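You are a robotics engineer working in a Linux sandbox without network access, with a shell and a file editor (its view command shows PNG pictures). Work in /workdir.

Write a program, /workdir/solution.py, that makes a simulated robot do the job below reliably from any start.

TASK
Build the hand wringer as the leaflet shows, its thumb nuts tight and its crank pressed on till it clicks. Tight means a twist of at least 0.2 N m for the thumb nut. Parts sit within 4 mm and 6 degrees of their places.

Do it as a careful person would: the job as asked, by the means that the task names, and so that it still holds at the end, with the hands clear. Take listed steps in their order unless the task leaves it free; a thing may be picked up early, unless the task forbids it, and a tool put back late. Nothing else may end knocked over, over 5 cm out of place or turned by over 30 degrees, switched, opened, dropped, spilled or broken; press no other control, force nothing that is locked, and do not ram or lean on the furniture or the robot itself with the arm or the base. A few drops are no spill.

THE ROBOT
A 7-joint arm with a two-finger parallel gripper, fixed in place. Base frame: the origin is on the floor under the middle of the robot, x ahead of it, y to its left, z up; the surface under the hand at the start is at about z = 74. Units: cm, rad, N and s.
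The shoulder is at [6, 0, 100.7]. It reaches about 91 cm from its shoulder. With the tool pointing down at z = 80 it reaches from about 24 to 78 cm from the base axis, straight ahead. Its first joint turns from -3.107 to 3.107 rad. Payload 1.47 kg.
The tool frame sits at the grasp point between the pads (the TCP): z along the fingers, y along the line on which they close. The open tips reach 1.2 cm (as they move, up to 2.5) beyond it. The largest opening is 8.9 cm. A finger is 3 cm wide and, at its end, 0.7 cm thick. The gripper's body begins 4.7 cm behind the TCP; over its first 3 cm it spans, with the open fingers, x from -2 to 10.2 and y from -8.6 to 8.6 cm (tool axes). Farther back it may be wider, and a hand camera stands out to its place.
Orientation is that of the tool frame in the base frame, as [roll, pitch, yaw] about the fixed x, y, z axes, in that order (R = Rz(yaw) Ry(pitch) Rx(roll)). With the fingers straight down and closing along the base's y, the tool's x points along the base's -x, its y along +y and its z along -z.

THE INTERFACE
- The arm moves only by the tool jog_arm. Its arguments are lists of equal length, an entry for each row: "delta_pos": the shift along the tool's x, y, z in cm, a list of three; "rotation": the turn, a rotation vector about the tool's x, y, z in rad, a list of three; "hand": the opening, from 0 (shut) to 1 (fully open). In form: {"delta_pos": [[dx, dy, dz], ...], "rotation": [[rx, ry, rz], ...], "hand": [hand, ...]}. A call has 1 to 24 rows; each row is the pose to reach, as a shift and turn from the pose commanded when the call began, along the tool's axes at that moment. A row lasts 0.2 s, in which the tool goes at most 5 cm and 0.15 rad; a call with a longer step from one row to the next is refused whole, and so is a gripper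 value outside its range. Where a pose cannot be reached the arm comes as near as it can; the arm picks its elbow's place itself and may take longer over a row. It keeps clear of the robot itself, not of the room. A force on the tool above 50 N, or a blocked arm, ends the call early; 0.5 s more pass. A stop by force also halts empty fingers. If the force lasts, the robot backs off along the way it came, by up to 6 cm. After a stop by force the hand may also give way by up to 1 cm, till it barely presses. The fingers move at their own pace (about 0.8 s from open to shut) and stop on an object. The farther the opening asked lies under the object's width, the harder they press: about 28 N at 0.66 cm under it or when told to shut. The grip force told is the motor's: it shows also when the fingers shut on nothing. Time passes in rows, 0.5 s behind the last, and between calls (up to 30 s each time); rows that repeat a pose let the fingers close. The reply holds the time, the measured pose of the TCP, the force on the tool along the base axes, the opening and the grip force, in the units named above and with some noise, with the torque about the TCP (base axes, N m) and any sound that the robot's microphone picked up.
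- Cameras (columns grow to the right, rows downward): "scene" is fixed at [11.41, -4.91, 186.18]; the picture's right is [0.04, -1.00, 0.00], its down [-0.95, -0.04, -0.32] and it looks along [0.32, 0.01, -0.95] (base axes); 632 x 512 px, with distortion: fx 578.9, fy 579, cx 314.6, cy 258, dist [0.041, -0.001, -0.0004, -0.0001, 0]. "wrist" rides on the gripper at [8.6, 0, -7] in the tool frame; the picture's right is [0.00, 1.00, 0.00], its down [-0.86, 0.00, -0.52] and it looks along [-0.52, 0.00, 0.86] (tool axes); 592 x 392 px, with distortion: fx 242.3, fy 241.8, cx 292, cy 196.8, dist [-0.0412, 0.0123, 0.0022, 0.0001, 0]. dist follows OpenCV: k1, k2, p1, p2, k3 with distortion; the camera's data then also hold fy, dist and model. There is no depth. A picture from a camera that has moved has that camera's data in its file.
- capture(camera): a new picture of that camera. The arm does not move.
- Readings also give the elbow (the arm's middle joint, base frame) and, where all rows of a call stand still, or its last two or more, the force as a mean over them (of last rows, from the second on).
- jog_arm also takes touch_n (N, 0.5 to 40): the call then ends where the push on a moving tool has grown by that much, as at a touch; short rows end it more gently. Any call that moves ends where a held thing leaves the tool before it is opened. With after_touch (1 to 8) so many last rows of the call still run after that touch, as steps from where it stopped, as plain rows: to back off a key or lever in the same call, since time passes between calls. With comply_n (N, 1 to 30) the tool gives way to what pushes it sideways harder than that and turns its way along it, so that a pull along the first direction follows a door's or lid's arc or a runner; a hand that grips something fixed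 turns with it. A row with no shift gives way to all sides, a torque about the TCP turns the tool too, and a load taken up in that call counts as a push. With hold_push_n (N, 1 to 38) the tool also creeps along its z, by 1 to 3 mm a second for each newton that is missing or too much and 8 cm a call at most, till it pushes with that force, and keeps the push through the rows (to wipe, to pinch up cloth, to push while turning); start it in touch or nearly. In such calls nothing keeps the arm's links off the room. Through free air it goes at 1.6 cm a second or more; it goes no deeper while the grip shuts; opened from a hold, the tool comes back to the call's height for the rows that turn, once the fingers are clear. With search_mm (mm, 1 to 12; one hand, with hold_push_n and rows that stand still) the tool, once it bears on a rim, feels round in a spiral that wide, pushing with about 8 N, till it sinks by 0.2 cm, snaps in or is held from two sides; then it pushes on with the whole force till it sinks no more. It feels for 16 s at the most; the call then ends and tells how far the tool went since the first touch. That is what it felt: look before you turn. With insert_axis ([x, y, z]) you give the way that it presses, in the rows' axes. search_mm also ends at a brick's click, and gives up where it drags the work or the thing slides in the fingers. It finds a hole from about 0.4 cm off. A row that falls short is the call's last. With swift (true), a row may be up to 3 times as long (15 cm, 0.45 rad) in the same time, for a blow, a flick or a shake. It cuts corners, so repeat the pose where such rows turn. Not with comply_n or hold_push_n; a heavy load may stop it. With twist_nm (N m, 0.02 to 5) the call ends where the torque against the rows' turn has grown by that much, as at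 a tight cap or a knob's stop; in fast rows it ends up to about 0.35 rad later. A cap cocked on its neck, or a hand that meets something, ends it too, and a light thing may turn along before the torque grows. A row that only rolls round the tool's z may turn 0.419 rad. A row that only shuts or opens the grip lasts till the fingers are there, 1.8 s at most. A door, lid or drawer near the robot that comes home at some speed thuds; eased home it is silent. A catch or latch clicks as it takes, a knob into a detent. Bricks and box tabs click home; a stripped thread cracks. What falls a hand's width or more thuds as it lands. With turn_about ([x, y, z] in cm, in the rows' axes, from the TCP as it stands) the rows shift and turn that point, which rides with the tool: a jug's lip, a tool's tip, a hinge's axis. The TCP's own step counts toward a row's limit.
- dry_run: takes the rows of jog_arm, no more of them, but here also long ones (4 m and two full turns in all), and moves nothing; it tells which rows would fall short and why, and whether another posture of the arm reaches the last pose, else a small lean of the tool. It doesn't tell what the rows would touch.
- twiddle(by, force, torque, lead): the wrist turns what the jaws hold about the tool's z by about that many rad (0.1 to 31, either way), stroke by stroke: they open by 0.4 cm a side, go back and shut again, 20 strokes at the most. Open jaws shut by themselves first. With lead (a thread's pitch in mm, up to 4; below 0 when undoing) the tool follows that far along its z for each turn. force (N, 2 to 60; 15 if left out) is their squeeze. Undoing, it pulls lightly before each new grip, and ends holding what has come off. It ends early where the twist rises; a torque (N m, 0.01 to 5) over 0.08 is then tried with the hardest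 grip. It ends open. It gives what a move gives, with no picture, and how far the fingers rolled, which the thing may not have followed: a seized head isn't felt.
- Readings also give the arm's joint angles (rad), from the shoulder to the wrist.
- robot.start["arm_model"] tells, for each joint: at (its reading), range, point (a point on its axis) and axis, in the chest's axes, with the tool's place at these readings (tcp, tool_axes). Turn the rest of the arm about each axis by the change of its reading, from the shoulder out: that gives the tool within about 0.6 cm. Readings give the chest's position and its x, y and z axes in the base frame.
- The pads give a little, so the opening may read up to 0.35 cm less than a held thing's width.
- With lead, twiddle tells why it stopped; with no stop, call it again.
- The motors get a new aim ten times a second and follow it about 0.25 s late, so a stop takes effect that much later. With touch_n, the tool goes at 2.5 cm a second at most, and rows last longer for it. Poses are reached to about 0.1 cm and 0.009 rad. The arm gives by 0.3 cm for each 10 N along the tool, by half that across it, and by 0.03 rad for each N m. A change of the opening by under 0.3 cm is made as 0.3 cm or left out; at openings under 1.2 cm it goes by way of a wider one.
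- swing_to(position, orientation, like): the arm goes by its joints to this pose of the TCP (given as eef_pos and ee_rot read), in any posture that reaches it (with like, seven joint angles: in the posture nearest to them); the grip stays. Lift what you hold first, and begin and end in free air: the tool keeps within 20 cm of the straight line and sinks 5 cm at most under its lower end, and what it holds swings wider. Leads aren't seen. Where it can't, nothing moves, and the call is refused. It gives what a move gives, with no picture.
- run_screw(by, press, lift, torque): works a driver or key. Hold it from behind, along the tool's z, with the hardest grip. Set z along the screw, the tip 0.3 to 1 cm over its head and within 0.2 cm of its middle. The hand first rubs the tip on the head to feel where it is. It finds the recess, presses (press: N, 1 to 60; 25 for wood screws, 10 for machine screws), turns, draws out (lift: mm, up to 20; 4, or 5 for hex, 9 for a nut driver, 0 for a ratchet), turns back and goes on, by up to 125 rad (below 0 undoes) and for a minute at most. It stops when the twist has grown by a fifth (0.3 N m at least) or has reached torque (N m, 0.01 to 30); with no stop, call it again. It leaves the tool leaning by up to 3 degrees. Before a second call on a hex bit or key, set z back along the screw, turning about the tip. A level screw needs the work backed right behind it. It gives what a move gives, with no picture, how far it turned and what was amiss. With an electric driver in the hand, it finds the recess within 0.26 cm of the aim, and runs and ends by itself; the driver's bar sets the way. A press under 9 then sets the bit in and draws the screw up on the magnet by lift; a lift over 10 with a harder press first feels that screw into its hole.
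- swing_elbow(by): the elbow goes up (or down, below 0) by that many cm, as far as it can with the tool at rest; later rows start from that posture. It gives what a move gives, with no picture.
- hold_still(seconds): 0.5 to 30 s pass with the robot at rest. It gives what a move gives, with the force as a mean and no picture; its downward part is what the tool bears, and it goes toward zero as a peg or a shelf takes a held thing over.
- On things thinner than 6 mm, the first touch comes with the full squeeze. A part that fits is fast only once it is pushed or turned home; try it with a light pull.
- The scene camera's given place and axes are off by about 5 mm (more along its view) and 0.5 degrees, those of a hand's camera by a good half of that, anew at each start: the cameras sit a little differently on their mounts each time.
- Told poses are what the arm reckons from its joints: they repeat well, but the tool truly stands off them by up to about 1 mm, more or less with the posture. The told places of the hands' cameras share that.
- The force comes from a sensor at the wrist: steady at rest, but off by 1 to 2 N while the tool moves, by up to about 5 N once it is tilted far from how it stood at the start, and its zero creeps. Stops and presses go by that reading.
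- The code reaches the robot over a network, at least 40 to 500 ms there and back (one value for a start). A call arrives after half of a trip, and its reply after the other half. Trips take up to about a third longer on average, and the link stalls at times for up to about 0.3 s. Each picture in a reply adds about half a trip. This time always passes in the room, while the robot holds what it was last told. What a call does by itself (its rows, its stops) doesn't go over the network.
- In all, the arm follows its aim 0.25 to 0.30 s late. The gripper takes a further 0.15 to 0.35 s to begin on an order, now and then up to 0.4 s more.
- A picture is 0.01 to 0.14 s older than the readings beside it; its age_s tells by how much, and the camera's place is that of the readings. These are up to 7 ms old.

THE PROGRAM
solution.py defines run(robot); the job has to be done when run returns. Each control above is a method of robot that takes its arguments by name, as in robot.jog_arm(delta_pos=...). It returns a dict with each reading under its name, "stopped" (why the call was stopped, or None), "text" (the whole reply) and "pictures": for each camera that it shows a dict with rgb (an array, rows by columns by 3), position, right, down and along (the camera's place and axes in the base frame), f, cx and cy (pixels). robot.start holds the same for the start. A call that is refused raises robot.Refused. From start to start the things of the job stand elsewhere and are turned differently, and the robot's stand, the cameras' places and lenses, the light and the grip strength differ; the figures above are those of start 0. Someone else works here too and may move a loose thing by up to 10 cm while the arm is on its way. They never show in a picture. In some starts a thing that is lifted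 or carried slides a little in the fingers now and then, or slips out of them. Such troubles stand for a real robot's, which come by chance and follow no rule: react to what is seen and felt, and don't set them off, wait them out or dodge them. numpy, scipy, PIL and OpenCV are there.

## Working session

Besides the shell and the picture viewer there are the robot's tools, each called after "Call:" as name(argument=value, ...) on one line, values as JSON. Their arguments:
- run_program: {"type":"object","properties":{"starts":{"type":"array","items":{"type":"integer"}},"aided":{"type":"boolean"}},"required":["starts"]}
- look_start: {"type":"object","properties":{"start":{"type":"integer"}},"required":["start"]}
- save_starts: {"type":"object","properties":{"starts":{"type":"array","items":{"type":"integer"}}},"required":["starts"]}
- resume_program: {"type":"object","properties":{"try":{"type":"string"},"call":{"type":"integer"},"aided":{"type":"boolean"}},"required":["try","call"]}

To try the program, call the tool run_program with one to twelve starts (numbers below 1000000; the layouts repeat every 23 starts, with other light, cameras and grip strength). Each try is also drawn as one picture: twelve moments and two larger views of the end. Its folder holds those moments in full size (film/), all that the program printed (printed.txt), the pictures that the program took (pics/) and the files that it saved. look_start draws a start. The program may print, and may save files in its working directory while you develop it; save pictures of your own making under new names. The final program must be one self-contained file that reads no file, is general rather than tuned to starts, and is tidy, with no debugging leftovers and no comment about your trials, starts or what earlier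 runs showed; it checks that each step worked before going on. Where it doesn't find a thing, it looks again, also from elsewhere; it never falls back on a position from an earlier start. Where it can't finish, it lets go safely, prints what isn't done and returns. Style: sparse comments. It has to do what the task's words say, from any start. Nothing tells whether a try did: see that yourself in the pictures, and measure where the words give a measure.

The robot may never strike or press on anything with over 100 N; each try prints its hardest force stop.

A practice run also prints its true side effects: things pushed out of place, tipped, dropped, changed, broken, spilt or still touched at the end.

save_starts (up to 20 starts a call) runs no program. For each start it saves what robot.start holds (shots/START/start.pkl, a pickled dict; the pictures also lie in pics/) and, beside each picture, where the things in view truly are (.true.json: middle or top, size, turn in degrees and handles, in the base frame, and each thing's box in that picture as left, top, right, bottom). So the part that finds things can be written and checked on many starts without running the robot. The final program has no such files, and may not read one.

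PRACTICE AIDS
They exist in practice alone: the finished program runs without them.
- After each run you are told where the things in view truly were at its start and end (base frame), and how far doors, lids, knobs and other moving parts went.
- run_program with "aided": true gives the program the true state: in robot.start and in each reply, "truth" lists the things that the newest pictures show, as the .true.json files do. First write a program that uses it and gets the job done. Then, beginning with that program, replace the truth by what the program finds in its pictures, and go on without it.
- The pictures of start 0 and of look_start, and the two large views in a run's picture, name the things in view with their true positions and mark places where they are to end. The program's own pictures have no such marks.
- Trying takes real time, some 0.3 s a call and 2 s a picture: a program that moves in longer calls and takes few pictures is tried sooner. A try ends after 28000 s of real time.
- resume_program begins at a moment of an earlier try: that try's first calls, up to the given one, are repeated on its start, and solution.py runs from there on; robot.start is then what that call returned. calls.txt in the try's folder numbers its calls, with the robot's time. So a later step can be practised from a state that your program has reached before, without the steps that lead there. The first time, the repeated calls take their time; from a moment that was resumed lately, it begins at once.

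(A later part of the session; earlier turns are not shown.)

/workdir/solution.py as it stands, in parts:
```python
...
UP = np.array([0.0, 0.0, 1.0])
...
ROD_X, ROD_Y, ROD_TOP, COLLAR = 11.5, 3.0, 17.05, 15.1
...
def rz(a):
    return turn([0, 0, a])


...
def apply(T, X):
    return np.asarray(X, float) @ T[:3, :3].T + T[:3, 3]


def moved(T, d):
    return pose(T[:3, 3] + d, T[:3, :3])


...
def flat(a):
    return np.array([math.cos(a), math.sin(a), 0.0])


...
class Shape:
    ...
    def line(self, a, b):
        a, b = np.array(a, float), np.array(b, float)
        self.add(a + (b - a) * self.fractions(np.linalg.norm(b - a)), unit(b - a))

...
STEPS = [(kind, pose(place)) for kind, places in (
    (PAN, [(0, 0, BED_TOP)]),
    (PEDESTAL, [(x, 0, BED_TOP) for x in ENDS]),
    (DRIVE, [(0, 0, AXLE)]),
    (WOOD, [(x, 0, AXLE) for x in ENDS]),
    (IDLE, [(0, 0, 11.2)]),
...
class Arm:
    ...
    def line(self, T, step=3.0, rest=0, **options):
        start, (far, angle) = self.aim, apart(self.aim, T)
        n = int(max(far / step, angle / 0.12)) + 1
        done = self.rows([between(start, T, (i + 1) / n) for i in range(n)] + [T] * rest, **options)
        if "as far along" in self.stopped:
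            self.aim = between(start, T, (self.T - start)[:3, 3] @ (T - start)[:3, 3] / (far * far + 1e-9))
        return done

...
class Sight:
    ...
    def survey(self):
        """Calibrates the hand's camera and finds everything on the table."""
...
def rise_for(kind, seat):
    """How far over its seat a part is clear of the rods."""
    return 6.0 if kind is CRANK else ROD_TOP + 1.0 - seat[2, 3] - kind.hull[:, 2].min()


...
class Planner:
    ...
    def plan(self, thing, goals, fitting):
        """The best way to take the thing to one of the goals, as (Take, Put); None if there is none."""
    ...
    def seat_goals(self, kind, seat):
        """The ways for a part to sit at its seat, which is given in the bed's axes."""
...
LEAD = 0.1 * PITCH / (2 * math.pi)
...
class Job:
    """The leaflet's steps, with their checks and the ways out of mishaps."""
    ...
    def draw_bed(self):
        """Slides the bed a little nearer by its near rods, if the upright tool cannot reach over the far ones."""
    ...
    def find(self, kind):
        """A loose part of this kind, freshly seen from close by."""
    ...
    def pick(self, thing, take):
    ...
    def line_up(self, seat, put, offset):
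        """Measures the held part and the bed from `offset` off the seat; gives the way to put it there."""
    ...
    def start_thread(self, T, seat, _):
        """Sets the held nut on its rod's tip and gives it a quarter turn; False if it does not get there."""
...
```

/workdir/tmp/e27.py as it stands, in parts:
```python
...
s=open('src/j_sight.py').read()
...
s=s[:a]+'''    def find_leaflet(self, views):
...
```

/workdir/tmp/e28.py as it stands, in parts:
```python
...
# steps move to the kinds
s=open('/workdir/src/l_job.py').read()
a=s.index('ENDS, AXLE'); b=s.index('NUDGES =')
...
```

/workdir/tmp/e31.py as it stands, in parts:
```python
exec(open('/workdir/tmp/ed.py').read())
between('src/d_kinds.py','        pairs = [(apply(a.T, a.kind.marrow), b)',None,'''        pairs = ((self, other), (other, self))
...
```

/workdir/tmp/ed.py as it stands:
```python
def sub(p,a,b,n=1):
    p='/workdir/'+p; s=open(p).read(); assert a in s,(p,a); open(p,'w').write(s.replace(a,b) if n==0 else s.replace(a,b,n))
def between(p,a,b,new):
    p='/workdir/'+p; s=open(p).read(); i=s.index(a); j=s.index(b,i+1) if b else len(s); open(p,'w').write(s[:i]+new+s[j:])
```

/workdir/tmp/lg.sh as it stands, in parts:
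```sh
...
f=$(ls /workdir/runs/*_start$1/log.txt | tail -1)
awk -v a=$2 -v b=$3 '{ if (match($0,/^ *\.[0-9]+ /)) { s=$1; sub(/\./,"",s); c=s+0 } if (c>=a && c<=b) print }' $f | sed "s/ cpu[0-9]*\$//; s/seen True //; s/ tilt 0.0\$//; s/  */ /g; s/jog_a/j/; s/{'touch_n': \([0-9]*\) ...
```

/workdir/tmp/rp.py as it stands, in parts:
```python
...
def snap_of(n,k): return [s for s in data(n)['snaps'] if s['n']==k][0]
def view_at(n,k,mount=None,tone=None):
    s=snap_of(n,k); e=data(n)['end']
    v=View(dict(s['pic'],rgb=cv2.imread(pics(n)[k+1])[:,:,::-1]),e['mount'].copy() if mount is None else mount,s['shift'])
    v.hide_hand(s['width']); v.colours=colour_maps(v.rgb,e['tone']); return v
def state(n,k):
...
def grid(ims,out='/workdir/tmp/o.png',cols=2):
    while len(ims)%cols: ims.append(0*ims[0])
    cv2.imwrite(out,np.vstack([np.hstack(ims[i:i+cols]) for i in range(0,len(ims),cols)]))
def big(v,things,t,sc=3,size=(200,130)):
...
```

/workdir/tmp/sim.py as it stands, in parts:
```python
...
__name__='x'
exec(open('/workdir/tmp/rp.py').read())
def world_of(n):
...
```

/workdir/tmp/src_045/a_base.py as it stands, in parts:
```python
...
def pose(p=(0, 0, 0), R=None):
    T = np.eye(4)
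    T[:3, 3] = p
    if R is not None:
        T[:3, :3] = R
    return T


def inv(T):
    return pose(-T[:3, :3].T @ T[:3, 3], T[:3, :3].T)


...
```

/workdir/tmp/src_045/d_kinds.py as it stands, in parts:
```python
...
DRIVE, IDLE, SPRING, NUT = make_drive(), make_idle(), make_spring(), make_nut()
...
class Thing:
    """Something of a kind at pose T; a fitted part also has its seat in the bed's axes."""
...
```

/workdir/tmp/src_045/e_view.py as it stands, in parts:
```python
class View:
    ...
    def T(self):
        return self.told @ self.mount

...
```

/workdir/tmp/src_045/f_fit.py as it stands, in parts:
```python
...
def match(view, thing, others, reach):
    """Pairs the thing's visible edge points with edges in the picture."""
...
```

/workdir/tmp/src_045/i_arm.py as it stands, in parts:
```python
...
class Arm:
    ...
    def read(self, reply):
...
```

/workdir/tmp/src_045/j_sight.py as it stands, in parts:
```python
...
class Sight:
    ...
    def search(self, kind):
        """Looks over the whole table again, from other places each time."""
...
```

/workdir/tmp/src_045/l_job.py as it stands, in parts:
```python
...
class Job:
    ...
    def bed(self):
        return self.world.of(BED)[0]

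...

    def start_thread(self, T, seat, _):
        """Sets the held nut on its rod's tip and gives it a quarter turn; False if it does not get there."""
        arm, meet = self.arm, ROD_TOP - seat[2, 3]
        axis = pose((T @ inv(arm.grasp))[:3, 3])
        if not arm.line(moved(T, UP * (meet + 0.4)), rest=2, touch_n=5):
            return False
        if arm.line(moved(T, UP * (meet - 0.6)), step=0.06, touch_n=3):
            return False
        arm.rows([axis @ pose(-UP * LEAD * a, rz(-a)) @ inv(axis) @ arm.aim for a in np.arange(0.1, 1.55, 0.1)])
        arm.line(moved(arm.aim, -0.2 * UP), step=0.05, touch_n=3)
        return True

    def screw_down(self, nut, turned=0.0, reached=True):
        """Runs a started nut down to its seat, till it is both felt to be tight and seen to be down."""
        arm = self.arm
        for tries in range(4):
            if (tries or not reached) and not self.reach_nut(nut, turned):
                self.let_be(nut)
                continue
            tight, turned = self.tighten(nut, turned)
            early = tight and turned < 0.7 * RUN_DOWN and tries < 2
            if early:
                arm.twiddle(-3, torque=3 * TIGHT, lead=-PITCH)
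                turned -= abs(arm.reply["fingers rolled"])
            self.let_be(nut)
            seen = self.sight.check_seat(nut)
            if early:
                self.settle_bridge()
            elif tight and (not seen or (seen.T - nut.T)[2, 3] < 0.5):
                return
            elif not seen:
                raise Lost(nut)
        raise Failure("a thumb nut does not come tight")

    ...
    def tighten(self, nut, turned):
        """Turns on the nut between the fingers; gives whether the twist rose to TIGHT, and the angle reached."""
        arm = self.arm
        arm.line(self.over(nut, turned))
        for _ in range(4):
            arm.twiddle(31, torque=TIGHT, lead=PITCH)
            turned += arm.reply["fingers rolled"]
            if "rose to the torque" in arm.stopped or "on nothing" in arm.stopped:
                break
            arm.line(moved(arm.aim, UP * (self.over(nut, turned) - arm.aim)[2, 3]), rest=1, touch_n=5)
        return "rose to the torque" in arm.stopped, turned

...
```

View /workdir/tmp/o.png

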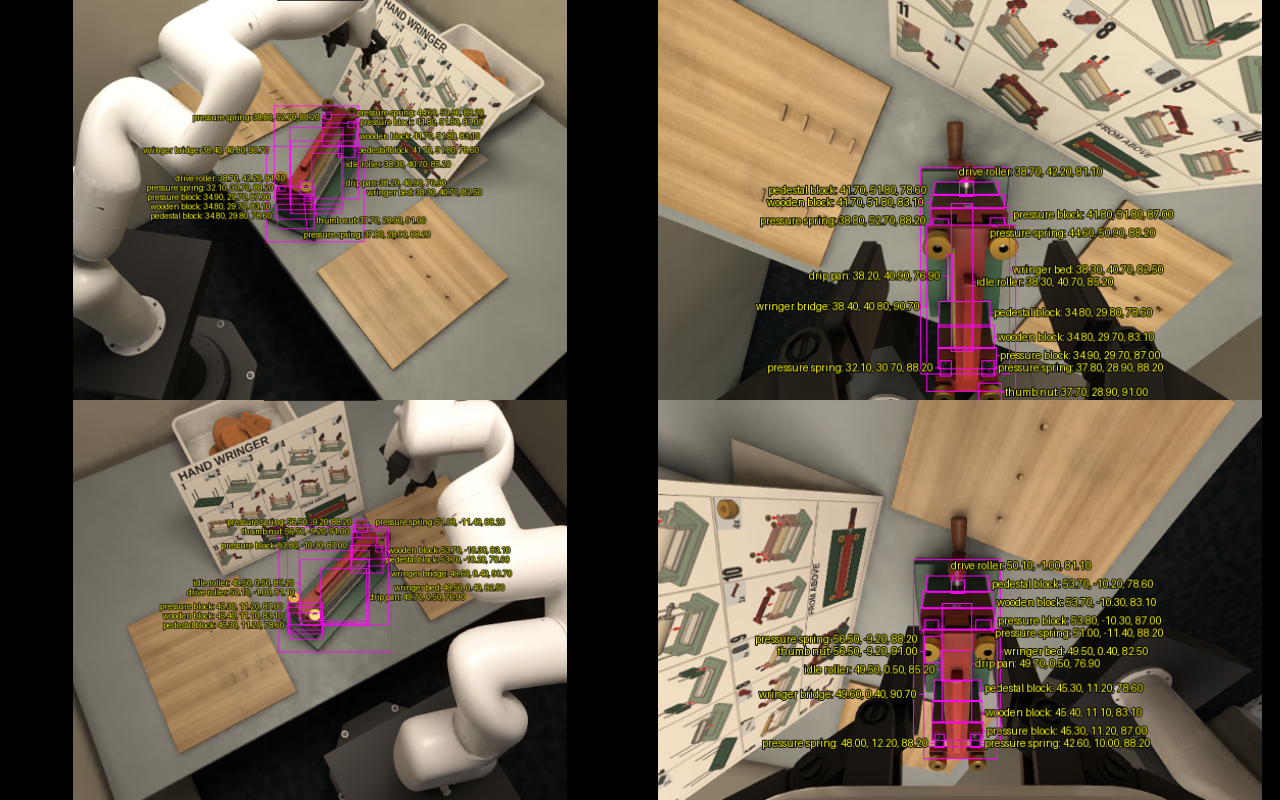

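```bash
cd /workdir; export OMP_NUM_THREADS=1 OPENBLAS_NUM_THREADS=1; cat > tmp/nt.py <<'EOF'
import glob,re,numpy as np,sys
rows=[]
for f in sorted(glob.glob('/workdir/runs/0[2-9]*_start*/log.txt')):
    if int(f.split('/')[3][:3])<30: continue
    L=open(f).read().split('\n')
    for i,l in enumerate(L):
        m=re.search(r'start_thread True left \[(.*?)\]',l)
        if m:
            v=[float(x) for x in m.group(1).split()]
            t=next((x for x in L[i:i+25] if 'tighten (' in x),None)
            if not t: continue
            mm=re.search(r'tighten \((\w+), ([-\d.e]+)\) left \[(.*?)\]',t)
            j=max(k for k in range(i) if '> to' in L[k]); to=[float(x) for x in re.search(r'\[(.*?)\]',L[j]).group(1).split()]
            zs=[float(re.search(r' t\d+ \[(.*?)\]',x).group(1).split(',')[2])-to[2] for x in L[j+1:i]]
            rows.append((f.split('/')[3],i,v,mm.group(1),float(mm.group(2)),[float(x) for x in mm.group(3).split()],zs,'TOUCH' in L[i-1]))
z=np.array([r[2][2] for r in rows]); print(len(rows),np.percentile(z,[0,5,25,50,75,90,95,100]))
print(np.histogram(z,np.arange(.6,1.35,.05)))
for r in sorted(rows,key=lambda r:-r[2][2]):
    if r[2][2]>1.03 or r[3]!='True': print(r[0],r[1],r[2],r[3],'%.1f'%r[4],'end',r[5],np.round(r[6],2),r[7])
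print('low'); 
for r in sorted(rows,key=lambda r:r[2][2])[100:106]: print(r[0],r[1],r[2],r[3],'%.1f'%r[4],'end',r[5],np.round(r[6],2),r[7])
EOF
python3 tmp/nt.py | cut -c1-170 | head -70
```

```text
221 [0.61 0.69 0.74 0.8  0.86 0.93 1.01 1.6 ]
(array([ 2, 21, 41, 52, 45, 28, 15,  5,  7,  2,  1,  1,  0,  0,  0]), array([0.6 , 0.65, 0.7 , 0.75, 0.8 , 0.85, 0.9 , 0.95, 1.  , 1.05, 1.1 ,
       1.15, 1.2 , 1.25, 1.3 , 1.35]))
043_start96621 990 [0.03, -0.03, 1.6] True 37.9 end [0.15, 0.05, 0.03] [1.87 1.59 1.64 1.6 ] False
044_start373 827 [0.03, 0.03, 1.19] False 0.0 end [0.03, 0.03, 0.94] [1.25 1.2  1.19 1.19] True
044_start378 1257 [0.06, 0.04, 1.15] True 37.9 end [-0.09, -0.04, 0.04] [1.25 1.23 1.21 1.15] False
044_start373 913 [0.02, -0.04, 1.08] True 37.9 end [-0.15, -0.03, 0.06] [1.27 1.24 1.23 1.08] False
045_start920020 887 [-0.0, 0.02, 1.08] False 0.0 end [0.02, 0.03, 0.7] [1.23 1.05 1.08 1.08] True
032_start313 805 [0.08, 0.13, 1.04] True 36.4 end [0.15, 0.02, 0.1] [1.25 1.08 1.04 1.04] False
033_start329 783 [-0.19, 0.1, 1.04] True 36.3 end [-0.03, 0.07, 0.05] [1.3  1.07 1.04 1.04] False
032_start307 732 [0.05, -0.07, 0.92] False 21.1 end [-0.05, -0.18, 0.81] [1.19 0.95 0.92 0.92] True
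low
045_start920012 782 [-0.07, -0.03, 0.79] True 36.0 end [-0.02, -0.05, 0.0] [1.29 0.84 0.79 0.79] True
045_start920014 687 [-0.03, -0.09, 0.79] True 36.3 end [-0.06, -0.02, -0.02] [1.25 0.83 0.79 0.79] False
045_start920019 869 [-0.05, -0.06, 0.79] True 36.4 end [-0.11, -0.05, 0.05] [1.3  0.82 0.79 0.79] True
045_start920020 998 [0.03, -0.09, 0.79] True 36.2 end [0.03, -0.01, 0.05] [1.28 0.83 0.79 0.79] True
045_start920021 741 [-0.0, -0.12, 0.79] True 36.3 end [0.07, -0.09, -0.08] [1.24 0.82 0.79 0.79] True
045_start920021 800 [-0.03, -0.07, 0.79] True 36.4 end [0.01, -0.05, -0.02] [1.24 0.82 0.79 0.79] True
```

```bash
cd /workdir; export OMP_NUM_THREADS=1 OPENBLAS_NUM_THREADS=1; awk '/^STEP/{p=($0 ~ "call 525$")} p' runs/045_start920020/log.txt | sed 's/ cpu[0-9]*$//; s/np.float64//g' | grep -v 'swing\|^ *\.[0-9]\|track_bed' | cut -c1-150 | head -48
```

```text
STEP thumb nut [11.5 -3.  16.2] call 525
 look at thumb nut [57.22 29.49 74.87] yaw -0.0 tilt 0.0 s0.61 
  snap #132
  snap #133
 look thumb nut [57.22 29.48 74.85] yaw -0.0 tilt 0.0 s0.73 
 plan 0.8+0.2 w2.6/4.0/4.0 l0/-0 p[0.  0.  0.5] drop 0.0
 > pick
   snap #134
  confirm True seen True s0.71 d[ 0.   -0.   -0.03] a[ 0.05 -0.29 -0.  ] 
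   snap #135
  memorise d[0.02 0.01 0.02] a[0.03 0.68 0.  ] 
 > mount
  snap #136
  check_load True s0.76 d[ 0.04 -0.   -0.06] a[ 0.01  0.16 -0.  ] 
  > find_bed ()
   snap #137
   snap #138
  find_bed []
  snap #139
  check_load True s0.76 d[-0.    0.    0.01] a[-0.    0.09 -0.  ] 
  > to [28.5  38.13 93.22]
  start_thread True left [-0.    0.02  1.08]
  tighten (False, 0.0) left [0.02 0.03 0.7 ]
   snap #140
   snap #141
   snap #142
  check_seat False seen True s0.00 d[-0.07 -0.06  1.02] a[ 0.09  0.05 -0.  ] 
 !! mount Lost the thumb nut slipped out of the fingers
 > look_around thumb nut
  snap #143
  snap #144
  snap #145
 look_around [('thum', [31.8, 37.1, 91.0], (0.3)), ('thum', [50.5, 40.2, 91.5], (0.26))]
 look at thumb nut [31.82 37.08 90.96] yaw -180.0 tilt 180.0 s0.30 
  snap #146
  snap #147
 look thumb nut [31.84 37.24 91.52] yaw 102.8 tilt 90.0 s0.51 
 plan NONE
 plan 8.9+1.7 w2.6/4.0/4.0 l63/-30 p[-1.  -0.4  0.4] drop 0.8
 > pick
   snap #148
  confirm True seen True s0.55 d[-0.03 -0.01  0.02] a[ 0.03  0.   -0.73] 
   snap #149
  memorise d[-0.   -0.   -0.02] a[-0.    0.18 -0.  ] 
 > set_down
  snap #150
  check_load True s0.81 d[ 0.08  0.   -0.12] a[ 0.01 -0.66  0.01] 
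 look at thumb nut [50.54 40.23 91.48] yaw 168.6 tilt 90.0 s0.26 
```

```bash
cd /workdir; export OMP_NUM_THREADS=1 OPENBLAS_NUM_THREADS=1; awk '/^STEP/{p=($0 ~ "call 525$")} p' runs/045_start920020/log.txt | sed 's/ cpu[0-9]*$//; s/np.float64//g' | grep -v 'swing\|^ *\.[0-9]\|track_bed' | cut -c1-150 | tail -n +49 | grep -v 'snap' | head -30; cat > tmp/q.py <<'EOF'
__name__='x'
exec(open('/workdir/tmp/rp.py').read())
n=920020; ims=[]
for k in (135,136,139,140,146,147):
    j=state(n,k); v=view_at(n,k)
    t=j.arm.load
    if t is not None: t.T=v.tool@inv(snap_of(n,k+1)['grasp'] if k!=135 else snap_of(n,136)['grasp'])
    else: t=Thing(NUT,j.bed.T@pose((11.5,-3,16.2)))
    im=big(v,[],t,4,(110,90)); cv2.putText(im,'#%d'%k,(4,14),0,.5,(0,255,255),1); ims.append(im)
grid(ims,cols=3)
EOF
python3 tmp/q.py
```

```text
 look None
 look at thumb nut [53.96 14.08 76.41] yaw 61.3 tilt 0.2 s0.81 
 look thumb nut [53.88 14.05 75.68] yaw -0.0 tilt 0.0 s0.68 
 plan 0.7+0.2 w2.6/4.0/4.0 l-0/-0 p[0.  0.  0.5] drop 0.0
 > pick
  confirm True seen True s0.67 d[-0.01  0.01 -0.02] a[ 0.16 -0.32 -0.  ] 
  memorise d[-0.03 -0.   -0.02] a[-0.   -0.19  0.  ] 
 > mount
  check_load True s0.81 d[ 0.02 -0.   -0.02] a[ 0.01  0.26 -0.  ] 
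  > find_bed ()
  find_bed []
  check_load True s0.82 d[ 0.  0. -0.] a[ 0.   -0.01  0.  ] 
  > to [28.62 38.27 93.19]
  start_thread True left [ 0.03 -0.09  0.79]
  tighten (True, 36.18) left [ 0.03 -0.01  0.05]
  check_seat True seen True s0.65 d[ 0.12 -0.    0.11] a[ 0.64 -0.92 -0.01] 
step done
> check_nuts
 tighten (True, 36.517) left [ 0.12 -0.04  0.06]
 tighten (True, 36.517) left [ 0.09 -0.03  0.01]
 tighten (True, 40.008) left [0.13 0.02 0.  ]
 tighten (True, 36.517) left [ 0.07 -0.03  0.05]
221 [0.61 0.69 0.74 0.8  0.86 0.93 1.01 1.6 ]
(array([ 2, 21, 41, 52, 45, 28, 15,  5,  7,  2,  1,  1,  0,  0,  0]), array([0.6 , 0.65, 0.7 , 0.75, 0.8 , 0.85, 0.9 , 0.95, 1.  , 1.05, 1.1 ,
       1.15, 1.2 , 1.25, 1.3 , 1.35]))
043_start96621 990 [0.03, -0.03, 1.6] True 37.9 end [0.15, 0.05, 0.03] [1.87 1.59 1.64 1.6 ] False
044_start373 827 [0.03, 0.03, 1.19] False 0.0 end [0.03, 0.03, 0.94] [1.25 1.2  1.19 1.19] True
044_start378 1257 [0.06, 0.04, 1.15] True 37.9 end [-0.09, -0.04, 0.04] [1.25 1.23 1.21 1.15] False
044_start373 913 [0.02, -0.04, 1.08] True 37.9 end [-0.15, -0.03, 0.06] [1.27 1.24 1.23 1.08] False
045_start920020 887 [-0.0, 0.02, 1.08] False 0.0 end [0.02, 0.03, 0.7] [1.23 1.05 1.08 1.08] True
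032_start313 805 [0.08, 0.13, 1.04] True 36.4 end [0.15, 0.02, 0.1] [1.25 1.08 1.04 1.04] False
033_start329 783 [-0.19, 0.1, 1.04] True 36.3 end [-0.03, 0.07, 0.05] [1.3  1.07 1.04 1.04] False
032_start307 732 [0.05, -0.07, 0.92] False 21.1 end [-0.05, -0.18, 0.81] [1.19 0.95 0.92 0.92] True
low
045_start920012 782 [-0.07, -0.03, 0.79] True 36.0 end [-0.02, -0.05, 0.0] [1.29 0.84 0.79 0.79] True
045_start920014 687 [-0.03, -0.09, 0.79] True 36.3 end [-0.06, -0.02, -0.02] [1.25 0.83 0.79 0.79] False
045_start920019 869 [-0.05, -0.06, 0.79] True 36.4 end [-0.11, -0.05, 0.05] [1.3  0.82 0.79 0.79] True
045_start920020 998 [0.03, -0.09, 0.79] True 36.2 end [0.03, -0.01, 0.05] [1.28 0.83 0.79 0.79] True
045_start920021 741 [-0.0, -0.12, 0.79] True 36.3 end [0.07, -0.09, -0.08] [1.24 0.82 0.79 0.79] True
045_start920021 800 [-0.03, -0.07, 0.79] True 36.4 end [0.01, -0.05, -0.02] [1.24 0.82 0.79 0.79] True
```

View /workdir/tmp/o.png

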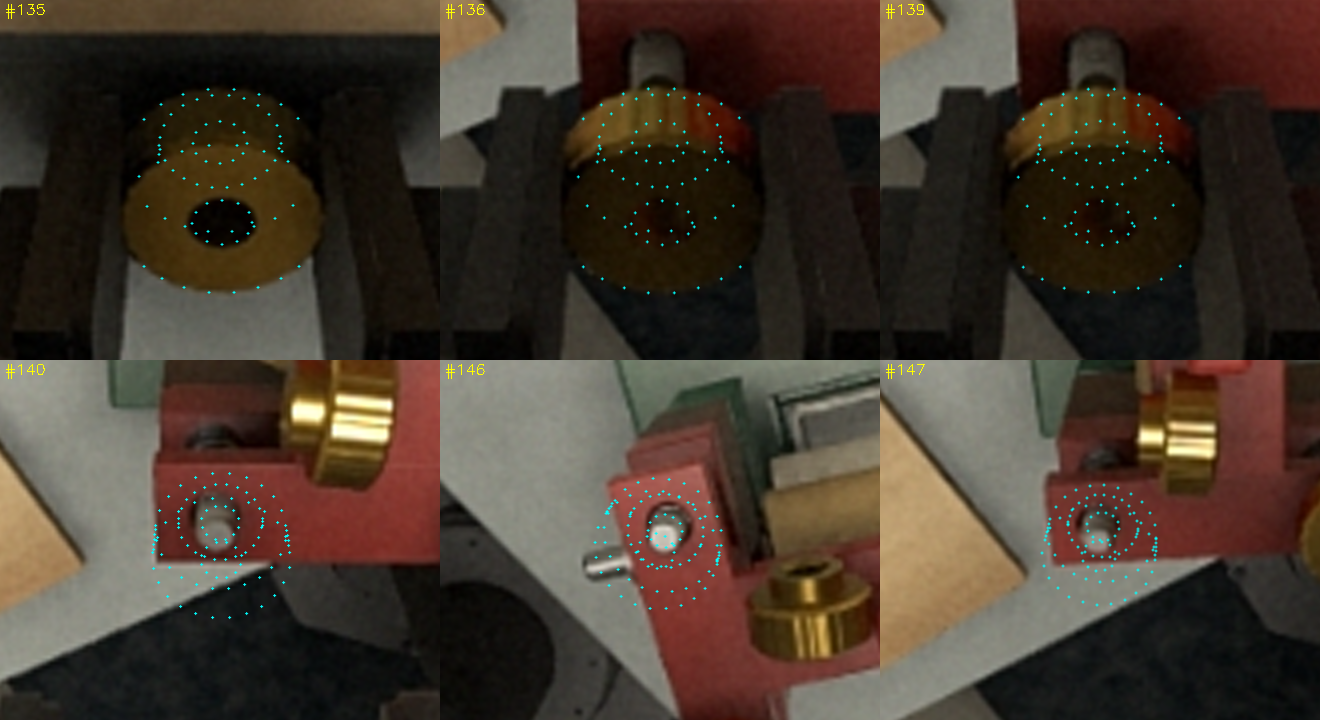

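```bash
cd /workdir; cat > tmp/exp2.py <<'EOF'


def _build(self):
    arm = self.arm; self.sight.survey(); self.draw_bed()
    rng = np.random.default_rng(1)
    seat = min((s for k, s in STEPS if k is NUT), key=lambda s: np.linalg.norm(apply(self.bed.T, s[:3, 3])[:2]))
    for _ in range(4):
        thing = self.find(NUT); plan = self.planner.plan(thing, self.planner.seat_goals(NUT, seat), True)
        if plan: break
        self.planner.snags += [thing.T] * 3
    self.pick(thing, plan[0]); put = plan[1]; rise = rise_for(NUT, seat); meet = ROD_TOP - seat[2, 3]
    for off in (0, 0.15, 0.25, 0.35, 0.2, 0.3, 0.45, 0):
        put = self.line_up(seat, put, rise * UP); a = rng.uniform(0, 6.3)
        T = moved(put.goal @ arm.grasp, off * flat(a)); idle = arm.force[2]
        ok = self.start_thread(T, seat, 0); left = (arm.T - T)[:3, 3]; P = arm.aim; F = []
        for i in range(4):
            arm.line(moved(arm.aim, 0.1 * UP), rest=3); F.append(arm.force[2] - idle)
            if F[-1] < -3: break
        held = F[-1] < -2
        print('off %.2f' % off, ok, 'left', left, 'F', np.round(F, 1), 'dz %.2f' % (arm.T - P)[2, 3], 'HELD' if held else 'free')
        arm.line(P); axis = pose((arm.aim @ inv(arm.grasp))[:3, 3])
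        if ok:
            arm.rows([axis @ pose(UP * LEAD * a, rz(a)) @ inv(axis) @ arm.aim for a in np.arange(0.1, 1.95, 0.1)])
        if not arm.line(moved(arm.aim, 0.9 * UP), step=0.06, touch_n=6): print('  stuck', arm.force); break
Job.build = _build
EOF
cat src/*.py tmp/wrap.py tmp/exp2.py > solution.py; python3 -c "import runpy; runpy.run_path('solution.py')" && echo ok; rm -f log.txt
```

```text
ok
```

Call:
run_program(starts=[368,374,378], aided=true)

```text
start 368: the program ran to its end; ended at 317 s after 148 calls; force stops 0; side effects: none; picture: runs/046_start368/film.png
truly, at the start (base frame, cm): wringer bed middle [47.5, -1.4, 82.5], turned 135.0 degrees; drip pan middle [46.8, 34.7, 75.7], turned 1.0 degrees; pedestal block middle [35.0, -28.8, 77.4], turned -2.0 degrees; wooden block middle [40.5, -28.8, 76.9], turned -2.0 degrees; pressure block middle [46.0, -28.8, 76.7], turned -2.0 degrees; pedestal block middle [35.0, -41.2, 77.4], turned 2.0 degrees; wooden block middle [40.5, -41.2, 76.9], turned 2.0 degrees; pressure block middle [46.0, -41.2, 76.7], turned 2.0 degrees; drive roller middle [47.3, 21.1, 76.9], turned -89.0 degrees; idle roller middle [47.0, 28.1, 76.9], turned -89.0 degrees; wringer bridge middle [46.6, 42.7, 76.2], turned 1.0 degrees; pressure spring middle [30.7, -19.9, 75.2], turned 59.0 degrees; pressure spring middle [52.8, -38.4, 76.1], turned -160.0 degrees; pressure spring middle [51.2, -34.6, 76.1], turned 170.0 degrees; pressure spring middle [52.1, -51.3, 75.2], turned -67.0 degrees; thumb nut middle [49.6, -19.6, 74.8], turned -103.0 degrees
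truly, at the end (base frame, cm): wringer bed middle [47.5, -1.3, 82.5], turned 135.0 degrees; drip pan middle [46.8, 34.7, 75.7], turned 1.0 degrees; pedestal block middle [35.0, -28.8, 77.4], turned -2.0 degrees; wooden block middle [40.5, -28.8, 76.9], turned -2.0 degrees; pressure block middle [46.0, -28.8, 76.7], turned -2.0 degrees; pedestal block middle [35.0, -41.2, 77.4], turned 2.0 degrees; wooden block middle [40.5, -41.2, 76.9], turned 2.0 degrees; pressure block middle [46.0, -41.2, 76.7], turned 2.0 degrees; drive roller middle [47.3, 21.1, 76.9], turned -89.0 degrees; idle roller middle [47.0, 28.1, 76.9], turned -89.0 degrees; wringer bridge middle [46.6, 42.7, 76.2], turned 1.0 degrees; pressure spring middle [30.7, -19.9, 75.2], turned 59.0 degrees; pressure spring middle [52.8, -38.4, 76.1], turned -160.0 degrees; pressure spring middle [51.2, -34.6, 76.1], turned 170.0 degrees; pressure spring middle [52.1, -51.3, 75.2], turned -67.0 degrees; thumb nut middle [49.6, -19.6, 74.8], turned -103.0 degrees
off 0.00 True left [-0.08 -0.07  0.72] F [-1.  -3.3] dz -0.00 HELD
off 0.15 True left [-0.2  -0.12  0.78] F [ 0.5 -1.5 -3.6] dz -0.00 HELD
off 0.25 True left [-0.13 -0.12  0.89] F [0.3 0.4 0.3 0.1] dz 0.43 free
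off 0.35 True left [-0.26 -0.25  0.88] F [ 0.1 -0.1 -0.  -0. ] dz 0.40 free
off 0.20 True left [-0.33 -0.44  0.71] F [-0.6 -2.6 -4.7] dz -0.00 HELD
off 0.30 True left [-0.35 -0.29  0.86] F [0.2 0.2 0.1 0.2] dz 0.42 free
off 0.45 True left [-0.27 -0.19  0.87] F [0.  0.1 0.1 0.3] dz 0.39 free
off 0.00 True left [-0.34 -0.35  0.76] F [-0.  -2.1 -4.2] dz 0.01 HELD

start 374: the program ran to its end; ended at 222 s after 101 calls; force stops 0; side effects: none; picture: runs/046_start374/film.png
truly, at the start (base frame, cm): wringer bed middle [43.3, 36.6, 82.5], turned -143.0 degrees; drip pan middle [18.7, 64.7, 75.7], turned 45.0 degrees; pedestal block middle [74.8, 4.5, 76.5], turned 141.0 degrees; wooden block middle [52.6, 8.2, 76.9], turned -32.0 degrees; pressure block middle [60.0, 19.2, 76.7], turned 43.0 degrees; pedestal block middle [61.0, 2.7, 77.4], turned 47.0 degrees; wooden block middle [63.9, 8.9, 76.9], turned 44.0 degrees; pressure block middle [68.7, 10.5, 76.7], turned 47.0 degrees; drive roller middle [28.5, 55.2, 76.9], turned -45.0 degrees; idle roller middle [23.4, 60.0, 76.9], turned -45.0 degrees; wringer bridge middle [13.1, 70.4, 76.2], turned 45.0 degrees; pressure spring middle [54.1, 26.5, 75.2], turned 170.0 degrees; pressure spring middle [67.0, 18.8, 76.1], turned -79.0 degrees; pressure spring middle [70.1, 16.9, 76.1], turned -45.0 degrees; pressure spring middle [77.1, 12.5, 76.1], turned -79.0 degrees; thumb nut middle [62.6, 29.0, 75.7], turned -169.0 degrees
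truly, at the end (base frame, cm): wringer bed middle [43.3, 36.6, 82.5], turned -143.0 degrees; drip pan middle [18.7, 64.7, 75.7], turned 45.0 degrees; pedestal block middle [74.8, 4.5, 76.5], turned 141.0 degrees; wooden block middle [52.6, 8.2, 76.9], turned -32.0 degrees; pressure block middle [60.0, 19.2, 76.7], turned 43.0 degrees; pedestal block middle [61.0, 2.7, 77.4], turned 47.0 degrees; wooden block middle [63.8, 8.9, 76.9], turned 44.0 degrees; pressure block middle [68.7, 10.5, 76.7], turned 47.0 degrees; drive roller middle [28.5, 55.2, 76.9], turned -45.0 degrees; idle roller middle [23.4, 60.0, 76.9], turned -45.0 degrees; wringer bridge middle [13.1, 70.4, 76.2], turned 45.0 degrees; pressure spring middle [54.1, 26.5, 75.2], turned 170.0 degrees; pressure spring middle [67.0, 18.8, 76.1], turned -79.0 degrees; pressure spring middle [70.1, 16.9, 76.1], turned -45.0 degrees; pressure spring middle [77.1, 12.5, 76.1], turned -79.0 degrees; thumb nut middle [30.2, 44.0, 74.8], turned -164.0 degrees
off 0.00 True left [ 0.01 -0.04  0.83] F [ 3.   0.8 -2.  -5.1] dz 0.20 HELD
off 0.15 True left [-0.03 -0.06  0.79] F [-0.9 -2.8 -4.7] dz -0.00 HELD
off 0.25 True left [-0.12 -0.38  0.68] F [ 0.7 -1.2 -3.1] dz -0.00 HELD
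off 0.35 True left [-0.22 -0.23  0.75] F [ 0.3 -1.6 -3.4] dz -0.00 HELD
Not done (the thumb nut has slid in the fingers): drip pan, pedestal block, pedestal block, drive roller, wooden block, wooden block, idle roller, pressure block, pressure block, spring, spring, spring, spring, bridge, thumb nut, thumb nut, thumb nut, thumb nut, crank

start 378: the program ran to its end; ended at 83 s after 29 calls; force stops 0; side effects: none; picture: runs/046_start378/film.png
truly, at the start (base frame, cm): wringer bed middle [29.0, 31.9, 82.5], turned -34.0 degrees; drip pan middle [8.4, 63.2, 75.7], turned 45.0 degrees; pedestal block middle [45.1, 11.5, 77.4], turned 43.0 degrees; wooden block middle [49.0, 15.4, 76.9], turned 43.0 degrees; pressure block middle [52.9, 19.2, 76.7], turned 43.0 degrees; pedestal block middle [53.9, 2.7, 77.4], turned 47.0 degrees; wooden block middle [57.8, 6.6, 76.9], turned 47.0 degrees; pressure block middle [61.7, 10.5, 76.7], turned 47.0 degrees; drive roller middle [18.1, 53.7, 76.9], turned -45.0 degrees; idle roller middle [13.1, 58.5, 76.9], turned -45.0 degrees; wringer bridge middle [2.8, 68.9, 76.2], turned 45.0 degrees; pressure spring middle [50.2, -0.6, 75.2], turned 170.0 degrees; pressure spring middle [73.5, 19.7, 76.1], turned -37.0 degrees; pressure spring middle [70.1, 17.1, 76.1], turned 168.0 degrees; pressure spring middle [63.4, -0.7, 75.2], turned -57.0 degrees; thumb nut middle [54.4, 27.9, 75.7], turned -44.0 degrees
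truly, at the end (base frame, cm): wringer bed middle [29.0, 31.9, 82.5], turned -34.0 degrees; drip pan middle [8.4, 63.2, 75.7], turned 45.0 degrees; pedestal block middle [45.1, 11.5, 77.4], turned 43.0 degrees; wooden block middle [49.0, 15.4, 76.9], turned 43.0 degrees; pressure block middle [52.9, 19.2, 76.7], turned 43.0 degrees; pedestal block middle [53.9, 2.7, 77.4], turned 47.0 degrees; wooden block middle [57.8, 6.6, 76.9], turned 47.0 degrees; pressure block middle [61.7, 10.5, 76.7], turned 47.0 degrees; drive roller middle [18.1, 53.7, 76.9], turned -45.0 degrees; idle roller middle [13.1, 58.5, 76.9], turned -45.0 degrees; wringer bridge middle [2.8, 68.9, 76.2], turned 45.0 degrees; pressure spring middle [50.2, -0.6, 75.2], turned 170.0 degrees; pressure spring middle [73.5, 19.7, 76.1], turned -37.0 degrees; pressure spring middle [70.1, 17.1, 76.1], turned 168.0 degrees; pressure spring middle [63.4, -0.7, 75.2], turned -57.0 degrees; thumb nut middle [54.4, 27.9, 75.7], turned -44.0 degrees
Not done (the thumb nut has been moved): drip pan, pedestal block, pedestal block, drive roller, wooden block, wooden block, idle roller, pressure block, pressure block, spring, spring, spring, spring, bridge, thumb nut, thumb nut, thumb nut, thumb nut, crank
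```

```bash
cd /workdir; cat runs/04[45]_*/log.txt | grep twidd | sed 's/.* w [0-9.]* *//; s/(.fingers.*//; s/[0-9.]\+/N/g' | sort | uniq -c | cut -c1-200
cat > tmp/e32.py <<'EOF'
exec(open('/workdir/tmp/ed.py').read())
between('src/l_job.py','    def start_thread(','    def screw_down(','''    def start_thread(self, T, seat, _):
        """Sets the held nut on its rod's tip and gives it a quarter turn; True if it then stands a light pull."""
        arm, meet = self.arm, ROD_TOP - seat[2, 3]
        axis = pose((T @ inv(arm.grasp))[:3, 3])
        if not arm.line(moved(T, UP * (meet + 0.4)), rest=3, touch_n=5):
            return False
        idle = arm.force[2]
        if arm.line(moved(T, UP * (meet - 0.6)), step=0.06, touch_n=3):
            return False
        arm.rows([axis @ pose(-UP * LEAD * a, rz(-a)) @ inv(axis) @ arm.aim for a in np.arange(0.1, 1.55, 0.1)])
        for _ in range(6):
            arm.line(moved(arm.aim, 0.1 * UP), rest=3)
            if arm.force[2] < idle - 2:
                return True
        return False

''')
sub('src/l_job.py','"on nothing" in arm.stopped','"nothing" in arm.stopped')
EOF
python3 tmp/e32.py
ex(){ awk -v c="call $2" '/^STEP/{p=($0 ~ c"$")} p' runs/045_start$1/log.txt | grep -v '^ *\.[0-9]' | grep -v 'track_bed True\|memorise' | sed 's/ cpu[0-9]*$//; s/np.float64//g' | cut -c1-150 | head -${3:-40}; }; ex 920018 506 18; ex 920022 514 16;  ex 920019 20 24
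```

```text
    141 
      1 the grip shut on nothing 
      4 the jaws are shut, and hold nothing 
    119 the twist at the wrist rose to the torque asked for 
      2 thud  
      1 thud, thud, thud the grip shut on nothing 
STEP thumb nut [11.5 -3.  16.2] call 506
 look at thumb nut [ 56.79 -32.61  75.74] yaw -0.0 tilt 0.0 s0.63 
  snap #119
  snap #120
 look thumb nut [ 56.82 -32.61  75.72] yaw -0.0 tilt 0.0 s0.67 
 plan 0.6+0.2 w2.6/4.0/4.0 l0/-0 p[0.  0.  0.5] drop 0.0
 > pick
   snap #121
  confirm True seen True s0.64 d[0.   0.   0.01] a[ 0.11 -0.11 -0.  ] 
 !! pick Trouble the thumb nut was not gripped
 look at thumb nut [ 56.82 -32.61  75.74] yaw -0.0 tilt 0.2 s0.67 
  snap #122
  snap #123
 look None
 look at thumb nut [ 53.43 -26.22  75.7 ] yaw -0.0 tilt 0.0 s0.69 
  snap #124
  snap #125
 look thumb nut [ 53.45 -26.21  75.67] yaw -0.0 tilt 0.0 s0.62 
STEP thumb nut [11.5 -3.  16.2] call 514
 look at thumb nut [65.77 14.16 75.72] yaw 0.0 tilt 0.0 s0.65 
  snap #129
  snap #130
 look thumb nut [65.8  14.16 75.7 ] yaw 0.0 tilt 0.0 s0.63 
 plan 0.8+0.2 w2.6/4.0/4.0 l-0/-0 p[0.  0.  0.5] drop 0.0
 > pick
   snap #131
  confirm True seen True s0.66 d[ 0.01 -0.01  0.03] a[ 0.02 -0.32 -0.  ] 
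 !! pick Trouble the thumb nut was not gripped
 look at thumb nut [65.8  14.16 75.74] yaw -0.0 tilt 0.3 s0.63 
  snap #132
  snap #133
 look None
 look at thumb nut [72.41 17.96 75.67] yaw 0.0 tilt 0.0 s0.64 
  snap #134
STEP drip pan [0.  0.  2.1] call 20
 look at drip pan [ 8.7  73.8  75.72] yaw 44.6 tilt 0.1 s0.67 
  snap #11
  snap #12
 look drip pan [ 8.69 73.82 75.6 ] yaw 44.6 tilt 0.0 s0.77 
 > drag
 look at drip pan [ 8.69 73.82 75.6 ] yaw 44.6 tilt 0.0 s0.77 
  snap #13
  snap #14
 look None
 look at drip pan [14.5  78.55 75.63] yaw 44.7 tilt 0.0 s0.80 
  snap #15
  snap #16
 look drip pan [14.47 78.6  75.62] yaw 44.6 tilt 0.1 s0.80 
 > drag
 look at drip pan [14.47 78.6  75.62] yaw 44.6 tilt 0.1 s0.80 
  snap #17
  snap #18
 look drip pan [13.41 79.64 75.65] yaw 43.6 tilt 0.1 s0.82 
 plan 2.1+1.7 w5.6/7.0/7.0 l-30/-30 p[1.3 0.  1.4] drop 0.0
 > pick
   snap #19
  confirm True seen True s0.79 d[ 0.01  0.02 -0.04] a[-0.46 -0.39 -0.13] 
   snap #20
```

```bash
cd /workdir; ey(){ awk -v c="call $2" '/^STEP/{p=($0 ~ c"$")} p' runs/045_start$1/log.txt | awk '/> to /{p=1} p' | grep -v 'track_bed True\|snap' | sed 's/ cpu[0-9]*$//; s/np.float64//g; s/jog_a//; s/; the commanded.*//; s/{.touch_n.: /t/' | cut -c1-135 | head -${3:-40}; }; ey 920018 131 30; ey 920015 276 30
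```

```text
  > to [45.34 11.17 86.96]
   .151  3 [ 0.05 -0.03  0.55] t9} t327 [45.37, 11.14, 97.3] F [0.1, -0.2, 0.2] [0.01, 0.02, 0.01] w 2.2  
   .152  11 [-0.  -0.   1.1] t9} t330 [45.4, 11.14, 96.18] F [0.0, -0.3, 0.3] [0.04, 0.0, 0.01] w 2.2  
   .153  10 [-0.03 -0.11  8.25] t9} t334 [45.34, 11.23, 87.92] F [0.2, -2.7, 0.4] [-0.01, 0.04, 0.06] w 2.2  
   .154  12 [-0.01 -0.    1.3 ] t9} t336 [45.33, 11.22, 87.64] F [-0.1, -1.0, 1.3] [-0.01, 0.07, 0.02] w 2.2  row 7: TOUCH
   > wiggle
    .155  24 [-0.08  0.01  0.08]  t341 [45.33, 11.23, 87.6] F [1.3, -2.0, 0.3] [0.02, -0.03, 0.03] w 2.2  
    .156  22 [0.1  0.06 0.12]  t346 [45.33, 11.2, 87.43] F [0.1, -0.9, 0.3] [0.03, 0.01, 0.02] w 2.2  
   .157  8 [-0.02 -0.02  0.78] t6} t348 [45.35, 11.21, 87.42] F [0.0, -0.5, 1.0] [0.05, 0.02, 0.0] w 2.2  row 4: TOUCH
   > wiggle
    .158  24 [-0.09 -0.04  0.08]  t353 [45.34, 11.2, 87.42] F [0.9, -0.7, 2.8] [-0.05, -0.06, 0.01] w 2.2  
    .159  22 [0.1  0.06 0.12]  t358 [45.33, 11.18, 87.42] F [-0.2, -1.3, 6.0] [0.05, 0.04, 0.04] w 2.2  
   .160  6 [-0.03 -0.03  0.56] t6} t360 [45.28, 11.18, 87.42] F [-0.9, -0.6, 2.2] [0.05, -0.06, 0.02] w 2.2  row 4: TOUCH
   > wiggle
    .161  24 [-0.19 -0.06  0.07]  t365 [45.29, 11.14, 87.41] F [0.6, -1.2, 3.0] [0.0, -0.03, 0.0] w 2.2  
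    .162  22 [0.1  0.06 0.12]  t370 [45.31, 11.19, 87.41] F [-0.6, -0.4, 6.1] [0.04, 0.07, 0.0] w 2.2  
   .163  6 [-0.06 -0.06  0.56] t6} t372 [45.34, 11.16, 87.41] F [-0.2, 0.0, 1.8] [0.11, -0.06, 0.03] w 2.2  row 4: TOUCH
   > wiggle
    .164  24 [-0.07 -0.03  0.08]  t377 [45.41, 11.11, 87.44] F [0.6, -0.9, 3.1] [-0.07, 0.01, 0.06] w 2.2  
    .165  22 [0.1  0.06 0.12]  t382 [45.4, 11.18, 87.43] F [-2.9, -0.1, 7.5] [-0.09, 0.26, -0.03] w 2.2  
   .166  6 [-0.09 -0.09  0.55] t6} t384 [45.41, 11.16, 87.43] F [-1.6, 0.1, 2.6] [0.03, 0.08, 0.0] w 2.2  row 4: TOUCH
  lower True left [ 0.07 -0.01  0.47]
  .167  3 [0. 0. 0.]  t385 [45.52, 11.11, 87.44] F [-0.6, -0.16, 1.15] [0.05, -0.03, 0.01] w 3.64  
  .168  6 [  0.06   0.05 -10.95]  t387 [45.54, 11.01, 98.29] F [0.1, -0.3, 0.6] [0.03, 0.02, 0.0] w 3.64  
  check_seat True seen True s0.69 d[0.12 0.02 0.18] a[ 0.6  -0.43 -0.12] 
step done
  > to [36.04 -0.49 90.05]
   .296  3 [-0.01 -0.04  0.58] t9} t599 [36.1, -0.49, 96.27] F [-0.2, 0.0, -0.4] [0.0, -0.02, 0.0] w 2.2  
   .297  11 [-0.01  0.    1.1 ] t9} t602 [36.1, -0.49, 95.23] F [-0.2, -0.5, -0.7] [0.07, -0.02, 0.0] w 2.2  
   .298  6 [-0.05 -0.1   4.15] t9} t604 [35.97, -0.5, 91.04] F [1.0, -0.2, -1.1] [0.0, 0.02, -0.02] w 2.2  
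   .299  12 [-0.01  0.    1.3 ] t9} t606 [36.03, -0.49, 90.72] F [-0.6, 0.0, 0.7] [-0.03, 0.0, -0.01] w 2.2  row 8: TOUCH
   > wiggle
    .300  24 [ 0.01 -0.01  0.08]  t612 [35.99, -0.49, 90.71] F [0.8, -0.4, -0.4] [0.03, -0.04, 0.03] w 2.2  
    .301  22 [-0.02  0.11  0.12]  t617 [36.05, -0.44, 90.69] F [-1.2, 0.7, 3.6] [-0.09, 0.02, -0.04] w 2.2  
   .302  8 [ 0.   -0.02  0.77] t6} t618 [36.02, -0.42, 90.64] F [-0.2, -0.1, 1.0] [0.01, 0.07, -0.01] w 2.2  row 5: TOUCH
   > wiggle
    .303  24 [ 0.09 -0.13  0.08]  t624 [35.98, -0.39, 90.64] F [1.6, -1.2, 1.5] [-0.13, -0.07, -0.04] w 2.2  
    .304  22 [-0.02  0.11  0.12]  t629 [36.0, -0.34, 90.62] F [-1.5, 1.2, 5.3] [0.05, 0.04, -0.02] w 2.2  
   .305  7 [ 0.02 -0.04  0.69] t6} t630 [36.05, -0.36, 90.64] F [-1.1, -0.2, 1.9] [-0.08, -0.05, -0.02] w 2.2  row 4: TOUCH
   > wiggle
    .306  24 [ 0.08 -0.1   0.08]  t636 [36.02, -0.38, 90.66] F [1.6, -1.3, 2.3] [-0.13, -0.09, 0.04] w 2.2  
    .307  22 [-0.02  0.12  0.12]  t641 [36.04, -0.35, 90.62] F [-0.6, -0.4, 5.4] [-0.22, 0.0, -0.04] w 2.2  
   .308  7 [ 0.03 -0.07  0.69] t6} t642 [36.02, -0.36, 90.64] F [-0.6, -0.9, 2.1] [-0.09, -0.04, 0.0] w 2.2  row 4: TOUCH
   > wiggle
    .309  24 [ 0.02 -0.16  0.07]  t648 [36.0, -0.4, 90.67] F [1.1, -0.3, 2.7] [-0.09, -0.04, 0.05] w 2.2  
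    .310  22 [-0.02  0.11  0.12]  t653 [36.08, -0.38, 90.65] F [-1.1, -0.1, 5.8] [-0.25, -0.01, -0.05] w 2.2  
   .311  7 [ 0.04 -0.11  0.69] t6} t654 [36.05, -0.38, 90.63] F [-0.4, -0.3, 1.8] [0.06, 0.07, 0.0] w 2.2  row 4: TOUCH
  lower True left [0.01 0.11 0.58]
  .312  3 [0. 0. 0.]  t656 [36.1, -0.46, 90.62] F [0.01, -0.31, 0.5] [0.04, 0.02, 0.0] w 3.64  
  .313  4 [ 0.08 -0.04 -6.85]  t657 [36.06, -0.51, 97.48] F [-0.1, 0.0, 0.4] [0.0, 0.0, 0.0] w 3.64  
  check_seat True seen True s0.64 d[0.07 0.01 0.14] a[0.75 0.16 0.46] 
step done
```

```bash
cd /workdir; export OMP_NUM_THREADS=1 OPENBLAS_NUM_THREADS=1; cat > tmp/shv.py <<'EOF'
import glob,pickle,numpy as np,re
np.set_printoptions(precision=1,suppress=True)
out=[]
for f in sorted(glob.glob('/workdir/runs/0*_start*/log.txt')):
    r=int(f.split('/')[3][:3])
    if r<20 or r in(44,46): continue
    L=open(f).read().split('\n'); first={}; busy=set(); step=None
    for l in L:
        m=re.match(r'\s*look at ([a-z ]+?) \[(.*?)\] yaw (\S+)',l)
        if l.startswith('STEP'): step=l; seen=None; dirty=False
        if 'Lost' in l or '> set_down' in l: dirty=True
        if m and step and not dirty:
            p=np.array([float(x) for x in m.group(2).split()]); k=m.group(1)
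            if k in('bridge','drive roller','idle roller','drip pan','crank'): 
                if seen is None: seen=(p,float(m.group(3)))
        m=re.match(r'\s*look ([a-z ]+?) \[(.*?)\] yaw (\S+)',l)
        if m and step and not dirty and not l.strip().startswith('look at') and seen is not None and m.group(1) in('bridge','drive roller','idle roller','drip pan','crank'):
            p=np.array([float(x) for x in m.group(2).split()])
            if np.linalg.norm(p-seen[0])>3.2:
                rr=lambda p:np.hypot(p[0]-6,p[1]); print(f.split('/')[3],m.group(1),seen[0],p,'d %.1f r %.0f->%.0f dyaw %.0f'%(np.linalg.norm(p-seen[0]),rr(seen[0]),rr(p),(float(m.group(3))-seen[1]+90)%180-90)); seen=(p,float(m.group(3)))
EOF
python3 tmp/shv.py | head -50
```

```text
025_start266 drip pan [12.3 68.6 75.7] [ 6.9 63.  75.7] d 7.9 r 69->63 dyaw 0
026_start266 bridge [12.3 68.6 75.7] [ 6.8 74.4 76.3] d 8.1 r 69->74 dyaw 0
045_start920019 drip pan [ 8.7 73.8 75.7] [14.5 78.6 75.6] d 7.5 r 74->79 dyaw 0
```

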